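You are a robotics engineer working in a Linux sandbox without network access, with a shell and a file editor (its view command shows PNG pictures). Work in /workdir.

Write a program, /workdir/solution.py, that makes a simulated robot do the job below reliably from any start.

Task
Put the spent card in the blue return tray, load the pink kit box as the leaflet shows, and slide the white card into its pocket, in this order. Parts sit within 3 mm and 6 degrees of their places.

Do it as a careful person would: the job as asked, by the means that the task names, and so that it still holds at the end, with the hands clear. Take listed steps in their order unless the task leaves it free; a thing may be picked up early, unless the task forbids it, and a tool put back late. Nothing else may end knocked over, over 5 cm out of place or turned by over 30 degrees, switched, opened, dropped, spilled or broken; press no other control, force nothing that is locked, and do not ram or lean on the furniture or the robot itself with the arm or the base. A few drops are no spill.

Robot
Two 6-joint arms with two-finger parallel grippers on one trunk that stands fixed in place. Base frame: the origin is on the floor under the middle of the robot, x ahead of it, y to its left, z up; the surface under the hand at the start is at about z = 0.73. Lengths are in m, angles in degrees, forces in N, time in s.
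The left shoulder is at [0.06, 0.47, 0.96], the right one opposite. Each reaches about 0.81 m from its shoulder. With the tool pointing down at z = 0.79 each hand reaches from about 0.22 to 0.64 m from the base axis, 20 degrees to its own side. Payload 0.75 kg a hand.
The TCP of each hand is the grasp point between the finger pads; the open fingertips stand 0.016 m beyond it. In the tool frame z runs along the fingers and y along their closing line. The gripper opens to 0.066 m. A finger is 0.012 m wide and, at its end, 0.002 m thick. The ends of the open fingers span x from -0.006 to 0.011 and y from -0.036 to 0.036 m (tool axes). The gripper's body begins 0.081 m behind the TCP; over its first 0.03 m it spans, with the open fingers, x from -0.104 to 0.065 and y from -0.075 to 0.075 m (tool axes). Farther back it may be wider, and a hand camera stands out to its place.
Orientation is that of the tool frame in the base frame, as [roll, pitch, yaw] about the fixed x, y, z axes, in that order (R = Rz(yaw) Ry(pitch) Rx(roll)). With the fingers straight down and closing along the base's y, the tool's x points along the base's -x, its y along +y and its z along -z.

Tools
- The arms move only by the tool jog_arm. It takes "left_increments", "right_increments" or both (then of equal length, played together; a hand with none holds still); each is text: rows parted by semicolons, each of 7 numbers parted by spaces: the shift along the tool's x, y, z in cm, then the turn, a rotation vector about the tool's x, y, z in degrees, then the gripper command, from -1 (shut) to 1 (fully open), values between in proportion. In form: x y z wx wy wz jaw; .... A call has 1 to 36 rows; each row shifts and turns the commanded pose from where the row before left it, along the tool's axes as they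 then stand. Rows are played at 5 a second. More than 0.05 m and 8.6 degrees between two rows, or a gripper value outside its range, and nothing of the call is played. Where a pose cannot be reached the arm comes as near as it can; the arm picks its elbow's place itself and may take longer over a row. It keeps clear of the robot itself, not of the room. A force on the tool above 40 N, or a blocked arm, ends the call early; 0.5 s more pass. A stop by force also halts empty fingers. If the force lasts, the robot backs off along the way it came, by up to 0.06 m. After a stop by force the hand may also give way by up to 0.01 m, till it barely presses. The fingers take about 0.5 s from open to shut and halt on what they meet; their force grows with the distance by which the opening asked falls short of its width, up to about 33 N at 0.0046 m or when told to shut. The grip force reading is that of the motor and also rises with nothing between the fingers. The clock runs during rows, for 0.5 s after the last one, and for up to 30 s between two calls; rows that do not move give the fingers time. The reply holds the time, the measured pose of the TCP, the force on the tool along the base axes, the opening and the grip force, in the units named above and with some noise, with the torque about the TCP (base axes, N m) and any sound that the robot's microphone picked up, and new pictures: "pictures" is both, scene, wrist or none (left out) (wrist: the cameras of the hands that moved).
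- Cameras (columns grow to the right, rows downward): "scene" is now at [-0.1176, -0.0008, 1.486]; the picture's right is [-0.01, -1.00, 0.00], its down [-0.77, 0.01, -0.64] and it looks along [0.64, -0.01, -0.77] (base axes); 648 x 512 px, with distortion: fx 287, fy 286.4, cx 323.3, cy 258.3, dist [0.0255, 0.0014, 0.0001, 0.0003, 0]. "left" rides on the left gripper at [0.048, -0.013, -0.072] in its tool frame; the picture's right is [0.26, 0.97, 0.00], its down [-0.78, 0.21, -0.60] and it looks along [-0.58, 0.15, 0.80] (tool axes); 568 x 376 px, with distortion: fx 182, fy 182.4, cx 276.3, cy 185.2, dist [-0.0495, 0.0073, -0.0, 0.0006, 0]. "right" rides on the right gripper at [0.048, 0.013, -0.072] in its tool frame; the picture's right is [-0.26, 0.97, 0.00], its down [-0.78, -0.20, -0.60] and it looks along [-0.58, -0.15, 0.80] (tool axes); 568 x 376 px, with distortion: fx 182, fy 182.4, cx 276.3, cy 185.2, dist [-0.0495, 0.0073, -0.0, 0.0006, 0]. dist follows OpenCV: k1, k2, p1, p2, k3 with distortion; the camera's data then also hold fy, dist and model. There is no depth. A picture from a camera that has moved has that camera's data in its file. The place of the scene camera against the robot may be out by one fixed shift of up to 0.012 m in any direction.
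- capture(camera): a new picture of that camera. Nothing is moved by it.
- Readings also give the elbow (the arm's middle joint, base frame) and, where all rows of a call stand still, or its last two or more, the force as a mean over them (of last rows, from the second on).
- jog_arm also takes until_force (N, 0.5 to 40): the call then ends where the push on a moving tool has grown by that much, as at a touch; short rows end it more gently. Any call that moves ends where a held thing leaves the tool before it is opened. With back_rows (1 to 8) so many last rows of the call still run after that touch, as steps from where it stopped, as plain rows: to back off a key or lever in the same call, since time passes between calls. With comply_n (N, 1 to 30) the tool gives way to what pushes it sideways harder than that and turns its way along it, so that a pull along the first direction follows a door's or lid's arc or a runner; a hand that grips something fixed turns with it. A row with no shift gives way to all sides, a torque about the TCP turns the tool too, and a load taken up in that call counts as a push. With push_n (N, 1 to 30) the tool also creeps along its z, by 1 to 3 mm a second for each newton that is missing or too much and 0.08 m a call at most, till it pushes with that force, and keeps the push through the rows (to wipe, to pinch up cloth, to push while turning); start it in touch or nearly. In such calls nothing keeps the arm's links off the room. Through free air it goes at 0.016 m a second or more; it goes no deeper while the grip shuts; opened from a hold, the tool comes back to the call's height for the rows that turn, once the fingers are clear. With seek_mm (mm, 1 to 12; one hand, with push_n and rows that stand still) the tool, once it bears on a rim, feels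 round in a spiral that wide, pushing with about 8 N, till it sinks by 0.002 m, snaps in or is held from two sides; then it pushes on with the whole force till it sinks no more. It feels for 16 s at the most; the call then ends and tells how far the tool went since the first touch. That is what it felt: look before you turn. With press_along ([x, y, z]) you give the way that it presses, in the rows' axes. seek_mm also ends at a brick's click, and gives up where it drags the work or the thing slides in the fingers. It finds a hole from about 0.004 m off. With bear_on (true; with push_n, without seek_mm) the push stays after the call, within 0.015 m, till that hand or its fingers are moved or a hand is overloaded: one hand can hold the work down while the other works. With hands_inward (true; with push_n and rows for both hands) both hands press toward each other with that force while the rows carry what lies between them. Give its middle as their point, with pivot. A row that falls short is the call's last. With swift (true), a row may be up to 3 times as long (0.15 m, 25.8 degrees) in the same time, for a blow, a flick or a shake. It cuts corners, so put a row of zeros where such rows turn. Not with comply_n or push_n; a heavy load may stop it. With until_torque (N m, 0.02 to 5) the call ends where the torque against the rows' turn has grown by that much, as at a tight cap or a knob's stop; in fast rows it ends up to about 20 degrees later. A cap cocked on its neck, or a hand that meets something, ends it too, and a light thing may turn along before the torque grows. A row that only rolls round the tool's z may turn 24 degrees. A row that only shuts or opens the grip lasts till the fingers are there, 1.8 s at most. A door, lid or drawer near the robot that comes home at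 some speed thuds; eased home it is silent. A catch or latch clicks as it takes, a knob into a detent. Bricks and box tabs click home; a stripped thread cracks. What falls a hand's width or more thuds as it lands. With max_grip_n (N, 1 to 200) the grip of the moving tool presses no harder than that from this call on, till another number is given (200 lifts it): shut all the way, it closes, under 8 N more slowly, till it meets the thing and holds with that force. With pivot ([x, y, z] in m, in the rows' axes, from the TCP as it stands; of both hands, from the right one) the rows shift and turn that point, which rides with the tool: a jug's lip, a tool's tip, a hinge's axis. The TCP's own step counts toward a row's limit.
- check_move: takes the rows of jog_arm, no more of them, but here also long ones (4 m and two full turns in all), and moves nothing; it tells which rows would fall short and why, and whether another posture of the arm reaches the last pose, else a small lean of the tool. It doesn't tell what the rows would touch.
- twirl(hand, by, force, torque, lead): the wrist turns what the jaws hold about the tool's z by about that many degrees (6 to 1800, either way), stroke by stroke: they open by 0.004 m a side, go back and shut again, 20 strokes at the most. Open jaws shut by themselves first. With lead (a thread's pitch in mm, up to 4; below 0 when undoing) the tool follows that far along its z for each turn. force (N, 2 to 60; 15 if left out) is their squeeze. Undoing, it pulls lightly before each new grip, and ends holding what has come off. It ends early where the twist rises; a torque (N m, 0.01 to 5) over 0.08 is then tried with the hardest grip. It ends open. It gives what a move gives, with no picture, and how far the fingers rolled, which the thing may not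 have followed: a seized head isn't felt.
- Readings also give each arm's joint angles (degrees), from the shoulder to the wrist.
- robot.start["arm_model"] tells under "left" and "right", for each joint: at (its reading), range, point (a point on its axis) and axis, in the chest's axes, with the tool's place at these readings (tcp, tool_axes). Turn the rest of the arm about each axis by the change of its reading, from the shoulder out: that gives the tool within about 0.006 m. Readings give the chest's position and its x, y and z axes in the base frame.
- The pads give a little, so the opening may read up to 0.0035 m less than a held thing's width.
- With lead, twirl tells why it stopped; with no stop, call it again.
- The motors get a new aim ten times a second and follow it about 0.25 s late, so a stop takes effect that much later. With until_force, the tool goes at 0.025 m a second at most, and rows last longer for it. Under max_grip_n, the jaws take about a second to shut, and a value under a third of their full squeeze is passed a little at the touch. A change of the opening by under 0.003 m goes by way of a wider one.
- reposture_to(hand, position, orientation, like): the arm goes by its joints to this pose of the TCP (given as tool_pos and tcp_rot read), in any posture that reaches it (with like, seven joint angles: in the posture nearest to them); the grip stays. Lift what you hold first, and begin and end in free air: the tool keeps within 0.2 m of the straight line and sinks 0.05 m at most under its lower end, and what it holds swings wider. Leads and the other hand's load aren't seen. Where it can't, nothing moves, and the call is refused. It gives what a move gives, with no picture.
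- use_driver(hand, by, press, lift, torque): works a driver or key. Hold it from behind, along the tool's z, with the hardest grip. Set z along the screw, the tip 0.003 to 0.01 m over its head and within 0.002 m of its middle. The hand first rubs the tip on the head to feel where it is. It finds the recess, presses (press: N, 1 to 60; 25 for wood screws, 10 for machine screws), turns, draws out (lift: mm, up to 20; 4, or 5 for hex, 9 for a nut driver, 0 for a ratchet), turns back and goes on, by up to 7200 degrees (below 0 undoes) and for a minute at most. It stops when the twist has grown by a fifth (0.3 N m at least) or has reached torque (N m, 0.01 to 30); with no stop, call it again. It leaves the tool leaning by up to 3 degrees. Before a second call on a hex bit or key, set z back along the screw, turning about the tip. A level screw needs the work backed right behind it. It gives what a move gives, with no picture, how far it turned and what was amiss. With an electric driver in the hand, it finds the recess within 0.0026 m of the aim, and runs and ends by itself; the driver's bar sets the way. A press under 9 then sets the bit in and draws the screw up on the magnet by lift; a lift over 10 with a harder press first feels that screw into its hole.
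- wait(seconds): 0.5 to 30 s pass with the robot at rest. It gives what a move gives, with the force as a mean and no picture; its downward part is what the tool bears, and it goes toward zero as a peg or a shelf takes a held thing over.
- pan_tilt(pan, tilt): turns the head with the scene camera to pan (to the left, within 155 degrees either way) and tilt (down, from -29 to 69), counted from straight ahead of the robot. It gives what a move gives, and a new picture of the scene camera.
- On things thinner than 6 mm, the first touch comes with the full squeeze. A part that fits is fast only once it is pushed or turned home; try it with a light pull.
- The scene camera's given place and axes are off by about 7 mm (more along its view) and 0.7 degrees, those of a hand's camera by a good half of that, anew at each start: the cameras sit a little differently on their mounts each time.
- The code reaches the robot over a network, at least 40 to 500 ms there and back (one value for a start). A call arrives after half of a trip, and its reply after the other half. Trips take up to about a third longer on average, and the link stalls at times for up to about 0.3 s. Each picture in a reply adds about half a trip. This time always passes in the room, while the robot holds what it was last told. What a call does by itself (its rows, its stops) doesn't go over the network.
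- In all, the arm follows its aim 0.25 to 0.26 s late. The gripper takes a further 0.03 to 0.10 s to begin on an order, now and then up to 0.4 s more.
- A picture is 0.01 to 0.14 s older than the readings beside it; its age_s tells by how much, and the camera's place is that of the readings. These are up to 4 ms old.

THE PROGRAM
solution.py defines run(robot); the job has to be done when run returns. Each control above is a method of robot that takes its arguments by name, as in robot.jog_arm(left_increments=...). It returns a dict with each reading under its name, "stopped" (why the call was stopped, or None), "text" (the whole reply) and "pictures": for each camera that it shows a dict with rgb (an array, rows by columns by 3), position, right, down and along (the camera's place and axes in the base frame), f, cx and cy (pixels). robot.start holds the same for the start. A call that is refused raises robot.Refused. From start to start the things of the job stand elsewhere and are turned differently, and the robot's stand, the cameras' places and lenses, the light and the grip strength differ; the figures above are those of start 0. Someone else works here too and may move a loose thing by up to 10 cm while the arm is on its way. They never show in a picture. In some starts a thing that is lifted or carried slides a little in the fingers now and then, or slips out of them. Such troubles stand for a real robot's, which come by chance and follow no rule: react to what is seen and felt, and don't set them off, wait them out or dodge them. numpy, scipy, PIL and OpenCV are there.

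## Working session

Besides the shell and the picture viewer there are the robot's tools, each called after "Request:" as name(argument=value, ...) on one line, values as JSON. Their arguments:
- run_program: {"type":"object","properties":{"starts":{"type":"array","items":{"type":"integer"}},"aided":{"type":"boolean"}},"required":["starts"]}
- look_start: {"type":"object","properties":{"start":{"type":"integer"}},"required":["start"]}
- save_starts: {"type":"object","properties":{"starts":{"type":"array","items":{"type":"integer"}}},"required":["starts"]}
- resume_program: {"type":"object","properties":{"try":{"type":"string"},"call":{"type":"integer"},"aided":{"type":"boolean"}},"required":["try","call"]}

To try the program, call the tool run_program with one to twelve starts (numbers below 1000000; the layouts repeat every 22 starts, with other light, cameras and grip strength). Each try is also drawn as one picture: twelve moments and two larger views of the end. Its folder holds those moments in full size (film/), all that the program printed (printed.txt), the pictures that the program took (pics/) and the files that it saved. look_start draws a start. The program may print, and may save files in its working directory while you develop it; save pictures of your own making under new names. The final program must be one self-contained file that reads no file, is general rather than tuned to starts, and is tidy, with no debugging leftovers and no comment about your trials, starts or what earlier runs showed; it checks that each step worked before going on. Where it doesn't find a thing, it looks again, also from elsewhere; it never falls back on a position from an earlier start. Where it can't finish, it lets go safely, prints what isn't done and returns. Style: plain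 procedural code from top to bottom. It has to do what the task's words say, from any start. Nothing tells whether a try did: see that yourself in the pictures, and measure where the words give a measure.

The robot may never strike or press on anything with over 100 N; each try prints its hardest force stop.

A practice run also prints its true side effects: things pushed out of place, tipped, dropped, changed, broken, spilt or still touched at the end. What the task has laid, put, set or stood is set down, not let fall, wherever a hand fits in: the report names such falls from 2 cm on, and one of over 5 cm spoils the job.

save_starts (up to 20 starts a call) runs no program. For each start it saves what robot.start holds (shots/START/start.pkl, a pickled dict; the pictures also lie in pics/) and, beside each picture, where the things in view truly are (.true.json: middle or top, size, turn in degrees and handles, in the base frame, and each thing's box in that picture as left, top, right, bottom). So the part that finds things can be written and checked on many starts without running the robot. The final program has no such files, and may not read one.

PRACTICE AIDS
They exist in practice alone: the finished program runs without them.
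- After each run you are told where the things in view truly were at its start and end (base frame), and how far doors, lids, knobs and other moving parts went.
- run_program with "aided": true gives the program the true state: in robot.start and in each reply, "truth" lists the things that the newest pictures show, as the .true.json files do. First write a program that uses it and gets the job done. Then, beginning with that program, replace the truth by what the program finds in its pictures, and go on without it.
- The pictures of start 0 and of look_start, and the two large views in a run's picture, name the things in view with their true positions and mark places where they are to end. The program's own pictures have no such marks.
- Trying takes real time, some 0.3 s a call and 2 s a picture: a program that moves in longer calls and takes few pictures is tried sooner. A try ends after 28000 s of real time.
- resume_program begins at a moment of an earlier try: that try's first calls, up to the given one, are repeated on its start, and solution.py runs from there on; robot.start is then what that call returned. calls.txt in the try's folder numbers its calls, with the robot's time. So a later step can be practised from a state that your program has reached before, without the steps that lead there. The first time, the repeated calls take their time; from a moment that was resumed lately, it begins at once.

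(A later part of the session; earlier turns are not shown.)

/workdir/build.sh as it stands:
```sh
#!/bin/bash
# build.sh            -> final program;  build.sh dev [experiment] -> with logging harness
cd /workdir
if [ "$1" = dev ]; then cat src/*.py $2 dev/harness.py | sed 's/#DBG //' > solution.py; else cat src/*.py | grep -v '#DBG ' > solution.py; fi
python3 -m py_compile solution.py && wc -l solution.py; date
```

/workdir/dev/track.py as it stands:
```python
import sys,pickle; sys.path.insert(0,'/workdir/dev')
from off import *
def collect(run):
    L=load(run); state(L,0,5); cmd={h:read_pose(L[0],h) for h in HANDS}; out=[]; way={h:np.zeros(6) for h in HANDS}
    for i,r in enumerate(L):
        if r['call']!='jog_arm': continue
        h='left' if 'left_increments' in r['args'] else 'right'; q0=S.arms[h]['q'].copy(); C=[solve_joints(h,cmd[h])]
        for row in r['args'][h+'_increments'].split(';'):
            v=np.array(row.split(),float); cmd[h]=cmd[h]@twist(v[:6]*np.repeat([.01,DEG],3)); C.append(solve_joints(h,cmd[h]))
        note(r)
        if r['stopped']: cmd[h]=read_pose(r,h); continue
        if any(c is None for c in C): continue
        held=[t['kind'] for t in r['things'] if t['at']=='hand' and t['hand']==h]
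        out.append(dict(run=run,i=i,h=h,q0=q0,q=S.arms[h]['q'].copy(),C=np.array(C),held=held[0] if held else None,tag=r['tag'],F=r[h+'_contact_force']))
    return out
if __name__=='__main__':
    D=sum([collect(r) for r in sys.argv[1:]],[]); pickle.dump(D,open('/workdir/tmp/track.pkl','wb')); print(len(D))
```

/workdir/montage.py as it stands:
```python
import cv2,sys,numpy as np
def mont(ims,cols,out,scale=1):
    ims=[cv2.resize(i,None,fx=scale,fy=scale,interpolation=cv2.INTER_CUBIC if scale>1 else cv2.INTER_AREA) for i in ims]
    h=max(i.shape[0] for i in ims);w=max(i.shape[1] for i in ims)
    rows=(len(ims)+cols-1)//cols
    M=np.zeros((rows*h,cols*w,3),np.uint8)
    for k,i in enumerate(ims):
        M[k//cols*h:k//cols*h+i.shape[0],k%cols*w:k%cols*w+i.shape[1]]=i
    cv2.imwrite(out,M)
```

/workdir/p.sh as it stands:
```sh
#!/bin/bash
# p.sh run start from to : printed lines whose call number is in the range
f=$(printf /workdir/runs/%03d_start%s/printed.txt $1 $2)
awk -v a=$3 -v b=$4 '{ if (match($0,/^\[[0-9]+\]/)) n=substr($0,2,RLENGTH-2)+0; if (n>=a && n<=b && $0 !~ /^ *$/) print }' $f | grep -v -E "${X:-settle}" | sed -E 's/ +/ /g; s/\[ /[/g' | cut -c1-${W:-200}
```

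```bash
cd /workdir && ls runs | tail -20 && cat dev/e10.py dev/tr5.py dev/show.py && ./p.sh 15 40 118 172
```

```text
012_start18
012_start19
012_start5
012_start9
013_start0
013_start13
013_start3
013_start4
013_start6
013_start8
014_start1
014_start4
014_start5
014_start6
015_start28
015_start38
015_start40
015_start41
016_start28
017_start28

def sync(hand):
    r = _LOG[-1] if hand + "_tool_pos" in _LOG[-1] else next(r for r in reversed(_LOG) if hand + "_tool_pos" in r)
    t0 = r['t']
    reply = note(world["robot"].reposture_to(hand=hand, position=r[hand + "_tool_pos"], orientation=r[hand + "_tcp_rot"], like=r[hand + "_joint angles"]))
    arms[hand]["command"] = read_pose(r, hand)
    dbg('SYNC', hand, t0, reply['t'], r[hand + "_tool_pos"], r[hand + "_tcp_rot"], r[hand + "_joint angles"], '\n', reply['text'][:900] if t0 < 1 else (reply[hand + "_tool_pos"], reply[hand + "_tcp_rot"], reply[hand + "_joint angles"]))

def run(robot):
    begin(robot)
    for hand in HANDS:
        sync(hand)
    add("spent card", shift(*POCKET) @ turn("z", 90))
    for hand in HANDS:
        follow(hand, sweep(arms[hand]["q"], joints_for(hand, home_pose(hand))), rest=1)
    hand = "right"
    for centre in ((0, 8, 105, 0, 60, 0), (0, 35, 60, 0, 50, 0), (0, 56, 32, 0, 40, 0), (0, 62, 24, 0, 20, 0)):
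        c = np.array(centre) * DEG
        follow(hand, sweep(arms[hand]["q"], c), rest=2)
        for k in range(22):
            q = c + DICE.normal(size=6) * DEG * np.array([1, 1, 2, 2, 2, 2]) * (1, 0.5, 1.5)[k % 3]
            follow(hand, sweep(arms[hand]["q"], q, 0.004), rest=1)
            if k % 2:
                note(robot.wait(seconds=1.0))
    dbg(robot.check_move(right_increments="0 0 0 0 0 0 1")['text'])
    dbg(robot.check_move(right_increments="0 0 20 0 0 0 1")['text'])
import sys; sys.path.insert(0,'/workdir/dev')
from off import *
L=load(sys.argv[1]); state(L,0,5); h='right'; cmd=read_pose(L[0],h)
for i,r in enumerate(L):
    if r['call'] not in('jog_arm','wait'): continue
    q0=S.arms[h]['q'].copy(); c0=solve_joints(h,cmd); n=0
    for row in r['args'].get(h+'_increments','').split(';'):
        if row: v=np.array(row.split(),float); cmd=cmd@twist(v[:6]*np.repeat([.01,DEG],3)); n+=1
    note(r); c=solve_joints(h,cmd); q=S.arms[h]['q']
    if int(sys.argv[2])<=i<=int(sys.argv[3]): print(i,r['call'][0],n,'q',(q/DEG)[1:3].round(1),'dc',(c-c0)/DEG,'tr',(q-c)/DEG, r[h+'_contact_force'])
import sys,pickle,cv2,glob,numpy as np
sys.path.insert(0,'/workdir')
from montage import mont
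def rdir(run):
    a=str(run).split('.')
    return sorted(glob.glob(f'/workdir/runs/{int(a[0]):03d}_*'+(f'start{a[1]}' if len(a)>1 else '')))[0]
class Pic(dict):
    def __getitem__(s,k):
        v=dict.__getitem__(s,k)
        return cv2.imdecode(v,1) if k=='rgb' and v.ndim<3 else v
def load(run):
    L=pickle.load(open(rdir(run)+'/log.pkl','rb'))
    for r in L:
        if r.get('pictures'): r['pictures']={c:Pic(p) for c,p in r['pictures'].items()}
    return L
if __name__=='__main__':
    L=load(sys.argv[1]); cols=int(sys.argv[2]); sc=float(sys.argv[3]); ims=[]
    for a in sys.argv[4:]:
        i=int(a.rstrip('lrs')); c={'l':'left','r':'right','s':'scene'}.get(a[-1]) or list(L[i]['pictures'])[0]
        im=L[i]['pictures'][c]['rgb'][:,:,::-1].copy()
        cv2.putText(im,a,(3,15),0,0.5,(0,0,255),1); ims.append(im)
    mont(ims,cols,'/workdir/tmp/a.png',sc)
[118] locate pin (71.1 108.4 128.1 | yaw 170.8 lean 4.7) moved [-4.16 -0.25 -1.57 1.3 -2.93 0.46] 90 0.57 0.63 (158, 0.87) w 18.9
[120] stage 0 [0.91 -1.16 2.75] [-3.5, 1.9, 0.9]
[121] locate pin (71.5 108.7 118.9 | yaw 170.2 lean 7.0) moved [-0.62 -0. -0.37 0.2 -0.62 0.12] 92 0.60 0.59 (166, 0.91) w 18.9
[124] stage 1 [1.02 -1.8 4.46] [-11.2, 6.3, 0.1]
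[125] locate pin (70.7 108.1 117.0 | yaw 170.3 lean 7.6) moved [0.03 0.01 0.01 0.07 0.09 0.04] 91 0.60 0.59 (162, 0.91) w 18.9
[131] stage 2 [2.75 -1.95 8.12] [-1.7, 0.6, 5.4]
[132] locate pin (69.0 108.8 107.4 | yaw 169.8 lean 6.8) moved [3.3 -0.26 0.86 -0.37 -1.17 -0.12] 91 0.66 0.63 (144, 0.84) w 18.9
[132] SNAG 0.00844625067851583
[133] stage 1 [-0.38 -0.35 -1.73] [1.1, -0.6, -5.6]
[134] locate pin (70.1 109.9 110.8 | yaw 170.2 lean 6.8) moved [-0.24 -0.12 -0.05 -0.13 0.09 -0.05] 91 0.66 0.60 (145, 0.87) w 18.9
[136] stage 2 [5.05 -2.83 7.69] [7.7, -4.9, 7.7]
[137] locate pin (66.6 107.0 107.6 | yaw 169.9 lean 4.4) moved [8.02 1.49 1.91 1.03 -5.31 0.25] 92 0.87 0.72 (139, 0.85) w 18.9
[137] SNAG 0.008585586987867946
[138] stage 1 [0.39 -0.32 -1.5 ] [13.9, -8.4, -4.0]
[139] locate pin (71.4 109.5 111.2 | yaw 170.1 lean 6.4) moved [0.21 0.12 0.05 0.14 -0.37 0.07] 91 0.86 0.67 (131, 0.8) w 18.9
[141] stage 2 [2.65 -1.52 9.72] [-3.8, 1.7, 8.4]
[142] locate pin (74.0 108.3 108.8 | yaw 168.9 lean 8.0) moved [0.04 0.02 0.02 0.05 0.06 0.02] 92 0.89 0.66 (131, 0.81) w 18.9
[142] SNAG 0.009835706250233958
[143] stage 1 [0.06 -0.71 -0.81] [9.7, -6.3, -4.7]
[144] locate pin (68.7 109.3 111.6 | yaw 170.3 lean 7.2) moved [-0.12 0. -0.01 0.06 0.1 0.02] 92 0.90 0.67 (136, 0.84) w 18.9
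[149] stage 2 [3.32 -2.45 10.16] [-3.3, -0.5, 5.3]
[150] locate pin (71.8 107.5 109.3 | yaw 169.5 lean 8.3) moved [-0.03 0.01 0. 0.02 0.11 0.01] 92 0.89 0.67 (131, 0.82) w 18.9
[150] SNAG 0.010309748164149382
[151] stage 1 [-0.28 -0.04 -2.86] [-0.6, 0.5, -4.9]
[152] locate pin (71.0 111.7 109.5 | yaw 169.6 lean 10.9) moved [-1.31 -0.25 -0.15 -1.02 4.18 -0.5 ] 91 0.84 0.66 (128, 0.81) w 18.9
[157] stage 2 [1.93 -1.48 5.99] [-3.5, 2.5, 5.7]
[158] locate pin (72.5 110.1 104.8 | yaw 169.7 lean 7.5) moved [-0.58 -0.18 -0.3 -0.44 0.07 -0.17] 82 0.85 0.72 (128, 0.82) w 18.9
[158] SNAG 0.00580616448560696
[159] stage 1 [2.34 1.11 -0.73] [1.1, -0.5, -5.5]
[160] locate pin (71.9 109.8 111.8 | yaw 169.9 lean 7.0) moved [0.41 0.12 0.17 -0.13 -0.03 -0.04] 89 0.82 0.74 (139, 0.86) w 18.9
[166] stage 2 [1.13 0.43 5.63] [-9.4, 3.6, 6.9]
[167] locate pin (71.4 108.8 104.8 | yaw 169.5 lean 7.6) moved [-0.3 -0.25 -0.02 -0.4 0.15 -0.17] 81 0.83 0.72 (126, 0.8) w 18.8
[167] SNAG 0.005775977841599347
Setback: the pin does not go in.
[168] SETBACK 295.4
[168] truth [([58, -523, 0], 12.0, 0), ([65, 112, 111], -85.0, 4), ([-180, -528, 0], 85.0, 0)]
[170] locate pin (69.3 110.6 113.8 | yaw 170.2 lean 7.1) moved [0.31 0.24 0.23 0.2 0.34 0.1 ] 89 0.84 0.72 (142, 0.88) w 18.8
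[170] PLAN pin (69.3 110.6 113.8 | yaw 170.2 lean 7.1) -3.9 left carry [-2.22 -0.08 32.87] (70.3 110.0 141.2 | yaw 160.4 lean 146.1) -> goal (70.0 110.0 100.0 | yaw 0.0 lean 0.0)
[172] locate pin (70.1 111.9 126.4 | yaw 160.4 lean 0.3) moved [-0.12 0.1 -0.03 0.38 0.79 0.15] 89 0.82 0.74 (163, 0.9) w 18.8
```

```bash
cd /workdir && cat dev/off.py | head -50; cat dev/tr2.py; ./p.sh 15 40 95 118; grep -v "^ *$" runs/015_start40/calls.txt | sed -n 118,135p | cut -c1-200
```

```text
"""offline helpers: load a run's log into the solution's state"""
import sys,glob,pickle,types,numpy as np,cv2
sys.path.insert(0,'/workdir'); sys.path.insert(0,'/workdir/dev')
from show import load,rdir
from montage import mont
S=types.ModuleType('S')
exec(compile(''.join(open(f).read() for f in sorted(glob.glob('/workdir/src/*.py'))).replace('#DBG ',''),'SRC','exec'),S.__dict__)
S.dbg=print; S.world['res']=(0,0)
S.fmt=lambda P:'(%.1f %.1f %.1f | yaw %.1f lean %.1f)'%(*(P[:3,3]*1e3),S.yaw_of(P),S.lean_of(P))
globals().update({k:v for k,v in S.__dict__.items() if not k.startswith('__')})
np.set_printoptions(suppress=True,linewidth=200,precision=2)
def state(L,i,calfrom=None):
    r=L[i]; c=L[calfrom if calfrom is not None else min(i+1,len(L)-1)]
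    S.world.update(base=c["base"],head=c["head"],unseen=0,setbacks=0)
    for h in HANDS:
        S.arms[h]=dict(shoulder=np.array([0.06,0.47*SIDE[h],0.96]),cal=c['cal'][h][0].copy(),mount=c['cal'][h][1],held=None,sights=[],settled=True,jaw=1.)
    for k in range(i+1):
        if 'left_tool_pos' in L[k] or 'right_tool_pos' in L[k]: note(L[k])
    S.things[:]=[dict(t) for t in r.get('things',[])]
    for t in S.things:
        if t['at']=='hand': S.arms[t['hand']]['held']=t
def getview(L,i,cam,calfrom=None):
    state(L,i,calfrom); p=L[i]['pictures'][cam]; p=dict(p,rgb=p['rgb'])
    if cam=='scene': return as_view(p,S.world['head'])
    v=as_view(p,tool_of(cam)@mount_of(cam))
    for s in finger_solids(S.arms[cam]['width']): blank(v,v['free'],apply(inverse(mount_of(cam)),s))
    blank_arm(v,OTHER[cam])
    return dict(v,hand=cam,q=S.arms[cam]['q'])
def rectify(v,origin,ex,ey,xr,yr,ppm=5000,grid=.01,gamma=1):
    xs=np.arange(*xr,1/ppm); ys=np.arange(*yr,1/ppm)[::-1]
    P=np.array(origin)+xs[None,:,None]*np.array(ex)+ys[:,None,None]*np.array(ey)
    uv=pixels(v,P).astype(np.float32)
    im=cv2.remap(v['rgb'],uv[...,0],uv[...,1],cv2.INTER_CUBIC)[:,:,::-1]
    im=(255*(im/255.)**gamma).astype(np.uint8).copy()
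    for x in np.arange(np.ceil(xr[0]/grid)*grid,xr[1],grid):
        u=int((x-xr[0])*ppm); cv2.putText(im,'%d'%round(x*1e3),(u-8,12),0,.4,(0,255,0),1)
        for y in np.arange(np.ceil(yr[0]/grid)*grid,yr[1],grid):
            w=int((yr[1]-y)*ppm); cv2.circle(im,(u,w),1,(0,255,0),-1); cv2.putText(im,'%d'%round(y*1e3),(0,w+4),0,.4,(0,255,0),1)
    return im
def crop(v,centre,half=50,sc=6,pts=(),gamma=1):
    c=np.round(centre).astype(int); M=np.array([[sc,0,-(c[0]-half)*sc],[0,sc,-(c[1]-half)*sc]],float)
    im=cv2.warpAffine(v['rgb'][:,:,::-1],M,(2*half*sc,2*half*sc),flags=cv2.INTER_CUBIC)
    im=(255*(im/255.)**gamma).astype(np.uint8).copy()
    for k,P in enumerate(pts):
        for u in np.array(P).reshape(-1,2): cv2.circle(im,tuple(np.clip(M@[*u,1],-9999,9999).round().astype(int)),1,((0,0,255),(0,255,0),(255,100,0),(0,255,255))[k%4],-1)
    return im
def save(ims,cols,sc=1,name='a'): mont(ims,cols,f'/workdir/tmp/{name}.png',sc)
def truths(L,i=0):
    T0={}
    for t in L[i]['truth']: T0.setdefault(t['name'],[]).append(t)
from track import *
run,a,b=sys.argv[1],int(sys.argv[2]),int(sys.argv[3])
L=load(run)
for d in collect(run):
    if a<=d['i']<=b:
        C=d['C']/DEG; st=L[d['i']].get('state'); lag=pickle.loads(st)[1][d['h']]['lag'][:,1]/DEG if st else ''
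        print(d['i'],d['h'][0],len(C)-1,'q',(d['q']/DEG)[1:3].round(1),'dc',(C[-1]-C[0])[[0,1,2,4]],'dq',((d['q']-d['q0'])/DEG)[[0,1,2,4]],'trail',(d['q']/DEG-C[-1])[[0,1,2,4]],lag,d['tag'][12:24])
[96] locate pin (-224.4 -180.0 42.0 | yaw 119.8 lean 0.7) moved [-1.12 0.05 0.21 0.43 0.43 -0.07] 68 0.74 0.72 ('nobox', 0) w 19.1
[97] stage 0 [1.13 1.35 2.1 ] [1.5, 2.2, 0.4]
[98] locate pin (-227.3 -178.8 27.0 | yaw 120.2 lean 0.3) moved [0.05 0.44 -0.05 0.53 -0.05 -0.08] 69 0.78 0.61 ('nobox', 0) w 19.1
[99] stage 1 [1.16 0.57 1.9 ] [1.0, 1.7, 1.2]
[100] locate pin (-227.8 -176.9 8.9 | yaw 120.3 lean 1.9) moved [2.65 -0.42 -0.97 -0.93 -1.59 0.27] 67 0.78 0.68 ('nobox', 0) w 19.1
[103] stage 2 [0.41 0.43 2.45] [-2.0, -2.6, 1.0]
[104] locate pin (-227.6 -179.6 1.1 | yaw 119.9 lean 0.5) moved [-0.05 0. 0.7 0.28 -0.64 -0.01] 66 0.77 0.67 ('nobox', 0) w 19.1
[106] PLAN pin (-228.0 -180.0 0.0 | yaw 120.0 lean 0.0) -7.0 left take [0. 0. 34.] (-228.8 -178.5 42.4 | yaw 120.0 lean 148.0) -> goal (70.0 110.0 94.0 | yaw 0.0 lean 0.0)
[109] locate pin (-221.3 -180.0 -3.4 | yaw 120.0 lean 0.0) moved [-3.34 -5.78 -3.39 -0.01 0.02 0. ] 108 0.84 0.73 ('nobox', 0) 
[111] locate pin (-221.2 -180.1 -3.6 | yaw 120.0 lean 0.1) moved [-0.16 -0.1 -0.16 -0.02 0.02 0. ] 217 0.80 0.69 ('nobox', 0) 
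[116] locate pin (-219.0 -182.5 19.0 | yaw 119.7 lean 3.8) moved [-3.17 -0.75 0.66 -0.8 3.8 -0.35] 86 0.78 0.61 ('nobox', 0) w 18.9
[116] PLAN pin (-219.0 -182.5 19.0 | yaw 119.7 lean 3.8) -15.6 left carry [-0.45 0.29 33.85] (64.6 112.2 141.9 | yaw 172.0 lean 144.5) -> goal (70.0 110.0 100.0 | yaw 0.2 lean 7.0)
[118] locate pin (71.1 108.4 128.1 | yaw 170.8 lean 4.7) moved [-4.16 -0.25 -1.57 1.3 -2.93 0.46] 90 0.57 0.63 (158, 0.87) w 18.9
118 242.9 s capture
119 245.3 s jog_arm
120 246.5 s jog_arm
121 246.7 s capture
122 247.9 s jog_arm
123 249.3 s jog_arm
124 250.6 s jog_arm
125 250.7 s capture
126 251.8 s jog_arm
127 252.7 s jog_arm
128 253.6 s jog_arm
129 254.4 s jog_arm
130 256.1 s jog_arm
131 257.5 s jog_arm
132 257.7 s capture
133 259.2 s jog_arm
134 259.3 s capture
135 261.0 s jog_arm
```

```bash
cd /workdir && export OPENBLAS_NUM_THREADS=1 && ./build.sh dev && python3 dev/tr2.py 15.40 116 167
```

```text
1870 solution.py
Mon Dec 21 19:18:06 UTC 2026
117 l 33 q [56.1 36.3] dc [32.33 -2.63 -9.74 13.3 ] dq [32.15 -5.36 -9.78 14.04] trail [-0.23  0.16 -0.49  1.33] [-0.5   1.96] travel<hover
119 l 7 q [51.7 48.2] dc [ -1.11  -6.57  11.56 -10.04] dq [ -0.72  -4.35  11.94 -10.98] trail [ 0.16  2.38 -0.11  0.38]  glide<lower<
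120 l 3 q [51.7 48.3] dc [-0.    2.69 -0.41  0.11] dq [-0.04 -0.01  0.06 -0.03] trail [ 0.12 -0.32  0.36  0.24]  glide<lower<
122 l 1 q [50.6 50.4] dc [-0.16 -3.46  2.18 -1.61] dq [-0.13 -1.09  2.11 -1.49] trail [0.16 2.05 0.3  0.36]  glide<settle
123 l 3 q [51.  50.2] dc [-0.08  2.85 -0.5   0.  ] dq [-0.11  0.38 -0.27 -0.05] trail [ 0.14 -0.42  0.54  0.31]  glide<lower<
124 l 3 q [51.3 49.9] dc [-0.    0.06 -0.    0.  ] dq [-0.04  0.25 -0.28  0.03] trail [ 0.1  -0.23  0.26  0.34]  glide<lower<
126 l 1 q [51.4 49.8] dc [0.   0.03 0.31 0.15] dq [-0.03  0.15 -0.07  0.21] trail [ 0.07 -0.11 -0.13  0.4 ]  glide<settle
127 l 1 q [51.7 49.8] dc [0.   0.09 0.08 0.  ] dq [ 0.01  0.28 -0.03 -0.01] trail [ 0.08  0.08 -0.23  0.38]  glide<settle
128 l 1 q [51.7 49.9] dc [-0.   -2.28  0.09 -0.  ] dq [-0.01 -0.02  0.11 -0.18] trail [ 0.07  2.34 -0.22  0.2 ]  glide<settle
129 l 1 q [51.6 49.9] dc [-0.   -0.08  0.   -0.01] dq [-0.02 -0.04  0.03  0.  ] trail [ 0.05  2.38 -0.19  0.22]  glide<settle
130 l 5 q [52.  50.7] dc [-0.    3.12  1.06 -1.96] dq [-0.04  0.33  0.78 -1.82] trail [ 0.01 -0.42 -0.47  0.35]  glide<lower<
131 l 4 q [52.  50.7] dc [0.21 0.07 0.07 0.  ] dq [ 0.03  0.03 -0.02 -0.09] trail [-0.17 -0.45 -0.55  0.26]  glide<lower<
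133 l 3 q [51.9 50.2] dc [ 0.06 -3.22 -0.98  0.28] dq [ 0.05 -0.1  -0.5   0.69] trail [-0.19  2.67 -0.07  0.67]  glide<lower<
135 l 4 q [52.3 50.6] dc [ 0.01  3.17  1.48 -1.96] dq [ 0.06  0.38  0.44 -1.86] trail [-0.15 -0.12 -1.11  0.78]  glide<lower<
136 l 4 q [52.3 51. ] dc [-0.    0.07  0.06 -0.13] dq [ 0.01  0.01  0.44 -1.16] trail [-0.13 -0.18 -0.74 -0.26]  glide<lower<
138 l 7 q [51.  54.4] dc [-0.57 -4.14  3.46 -5.46] dq [-0.38 -1.23  3.39 -4.25] trail [ 0.06  2.73 -0.81  0.96]  glide<lower<
140 l 5 q [51.  55.8] dc [-0.11  3.26  1.04 -2.03] dq [-0.14 -0.03  1.34 -2.53] trail [ 0.03 -0.56 -0.51  0.46]  glide<lower<
141 l 4 q [51.  55.9] dc [-0.    0.08  0.04 -0.  ] dq [-0.   -0.01  0.12 -0.18] trail [ 0.03 -0.66 -0.43  0.27]  glide<lower<
143 l 4 q [50.1 56.5] dc [-0.15 -3.96  0.33  1.55] dq [-0.14 -0.89  0.59  1.39] trail [ 0.05  2.41 -0.17  0.11]  glide<lower<
145 l 1 q [50.1 56.4] dc [-0.    0.02 -0.62  0.19] dq [-0.01 -0.02 -0.05  0.37] trail [0.03 2.38 0.4  0.3 ]  glide<settle
146 l 1 q [50.  56.4] dc [ 0.   -0.   -0.05 -0.  ] dq [ 0.02 -0.06 -0.02 -0.05] trail [0.05 2.31 0.43 0.24]  glide<settle
147 l 1 q [50.  56.3] dc [ 0.  0.  0. -0.] dq [-0.01 -0.01 -0.09  0.01] trail [0.04 2.31 0.34 0.25]  glide<settle
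148 l 5 q [50.5 56.7] dc [-0.    3.34  1.13 -1.8 ] dq [-0.08  0.51  0.36 -1.63] trail [-0.05 -0.53 -0.43  0.42]  glide<lower<
149 l 4 q [50.6 56.7] dc [ 0.15  0.08  0.04 -0.  ] dq [-0.    0.04 -0.02 -0.2 ] trail [-0.19 -0.56 -0.5   0.22]  glide<lower<
151 l 3 q [50.4 56.1] dc [ 0.26 -3.24 -1.69  2.06] dq [ 0.41 -0.16 -0.56  1.72] trail [-0.04  2.51  0.63 -0.12]  glide<lower<
153 l 3 q [52.3 49.8] dc [ 0.67  4.52 -6.31  6.84] dq [ 0.5   1.86 -6.32  6.79] trail [-0.21 -0.15  0.62 -0.17]  glide<settle
154 l 1 q [52.4 49.4] dc [ 0.05  0.11 -0.12  0.25] dq [ 0.08  0.13 -0.37  0.41] trail [-0.18 -0.13  0.37 -0.01]  glide<settle
155 l 1 q [52.4 49.5] dc [ 0.    0.    0.58 -0.  ] dq [0.01 0.   0.1  0.  ] trail [-0.17 -0.12 -0.11 -0.01]  glide<settle
156 l 5 q [53.1 50. ] dc [-0.    0.94  0.92 -1.95] dq [ 0.02  0.7   0.49 -1.61] trail [-0.15 -0.36 -0.54  0.33]  glide<lower<
157 l 3 q [53.1 50. ] dc [ 0.    0.07  0.06 -0.12] dq [-0.01  0.01  0.03 -0.08] trail [-0.16 -0.42 -0.57  0.38]  glide<lower<
159 l 4 q [53.1 48.5] dc [-0.31 -3.28 -1.93  2.33] dq [ 0.01 -0.04 -1.54  1.98] trail [ 0.16  2.82 -0.18  0.03]  glide<lower<
161 l 1 q [53.  48.5] dc [-0.02  0.05  0.42 -0.32] dq [-0.12 -0.07  0.01 -0.01] trail [ 0.06  2.7  -0.59  0.34]  glide<settle
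162 l 1 q [53.  48.5] dc [-0.   -0.2   0.28 -0.04] dq [-0.01 -0.02  0.02  0.02] trail [ 0.05  2.89 -0.85  0.41]  glide<settle
163 l 1 q [52.6 49. ] dc [ 0.   -0.19  0.27 -0.06] dq [ 0.02 -0.34  0.46 -0.02] trail [ 0.07  2.74 -0.66  0.45]  glide<settle
164 l 1 q [52.6 49. ] dc [-0.    0.    0.   -0.05] dq [-0.05 -0.05  0.03  0.01] trail [ 0.02  2.69 -0.63  0.5 ]  glide<settle
165 l 5 q [53.2 50. ] dc [-0.    3.81  0.92 -1.78] dq [-0.1   0.55  0.99 -1.8 ] trail [-0.08 -0.57 -0.56  0.49]  glide<lower<
166 l 3 q [53.1 50. ] dc [ 0.18  0.07 -0.   -0.12] dq [ 0.   -0.01  0.    0.  ] trail [-0.26 -0.65 -0.56  0.61]  glide<lower<
```

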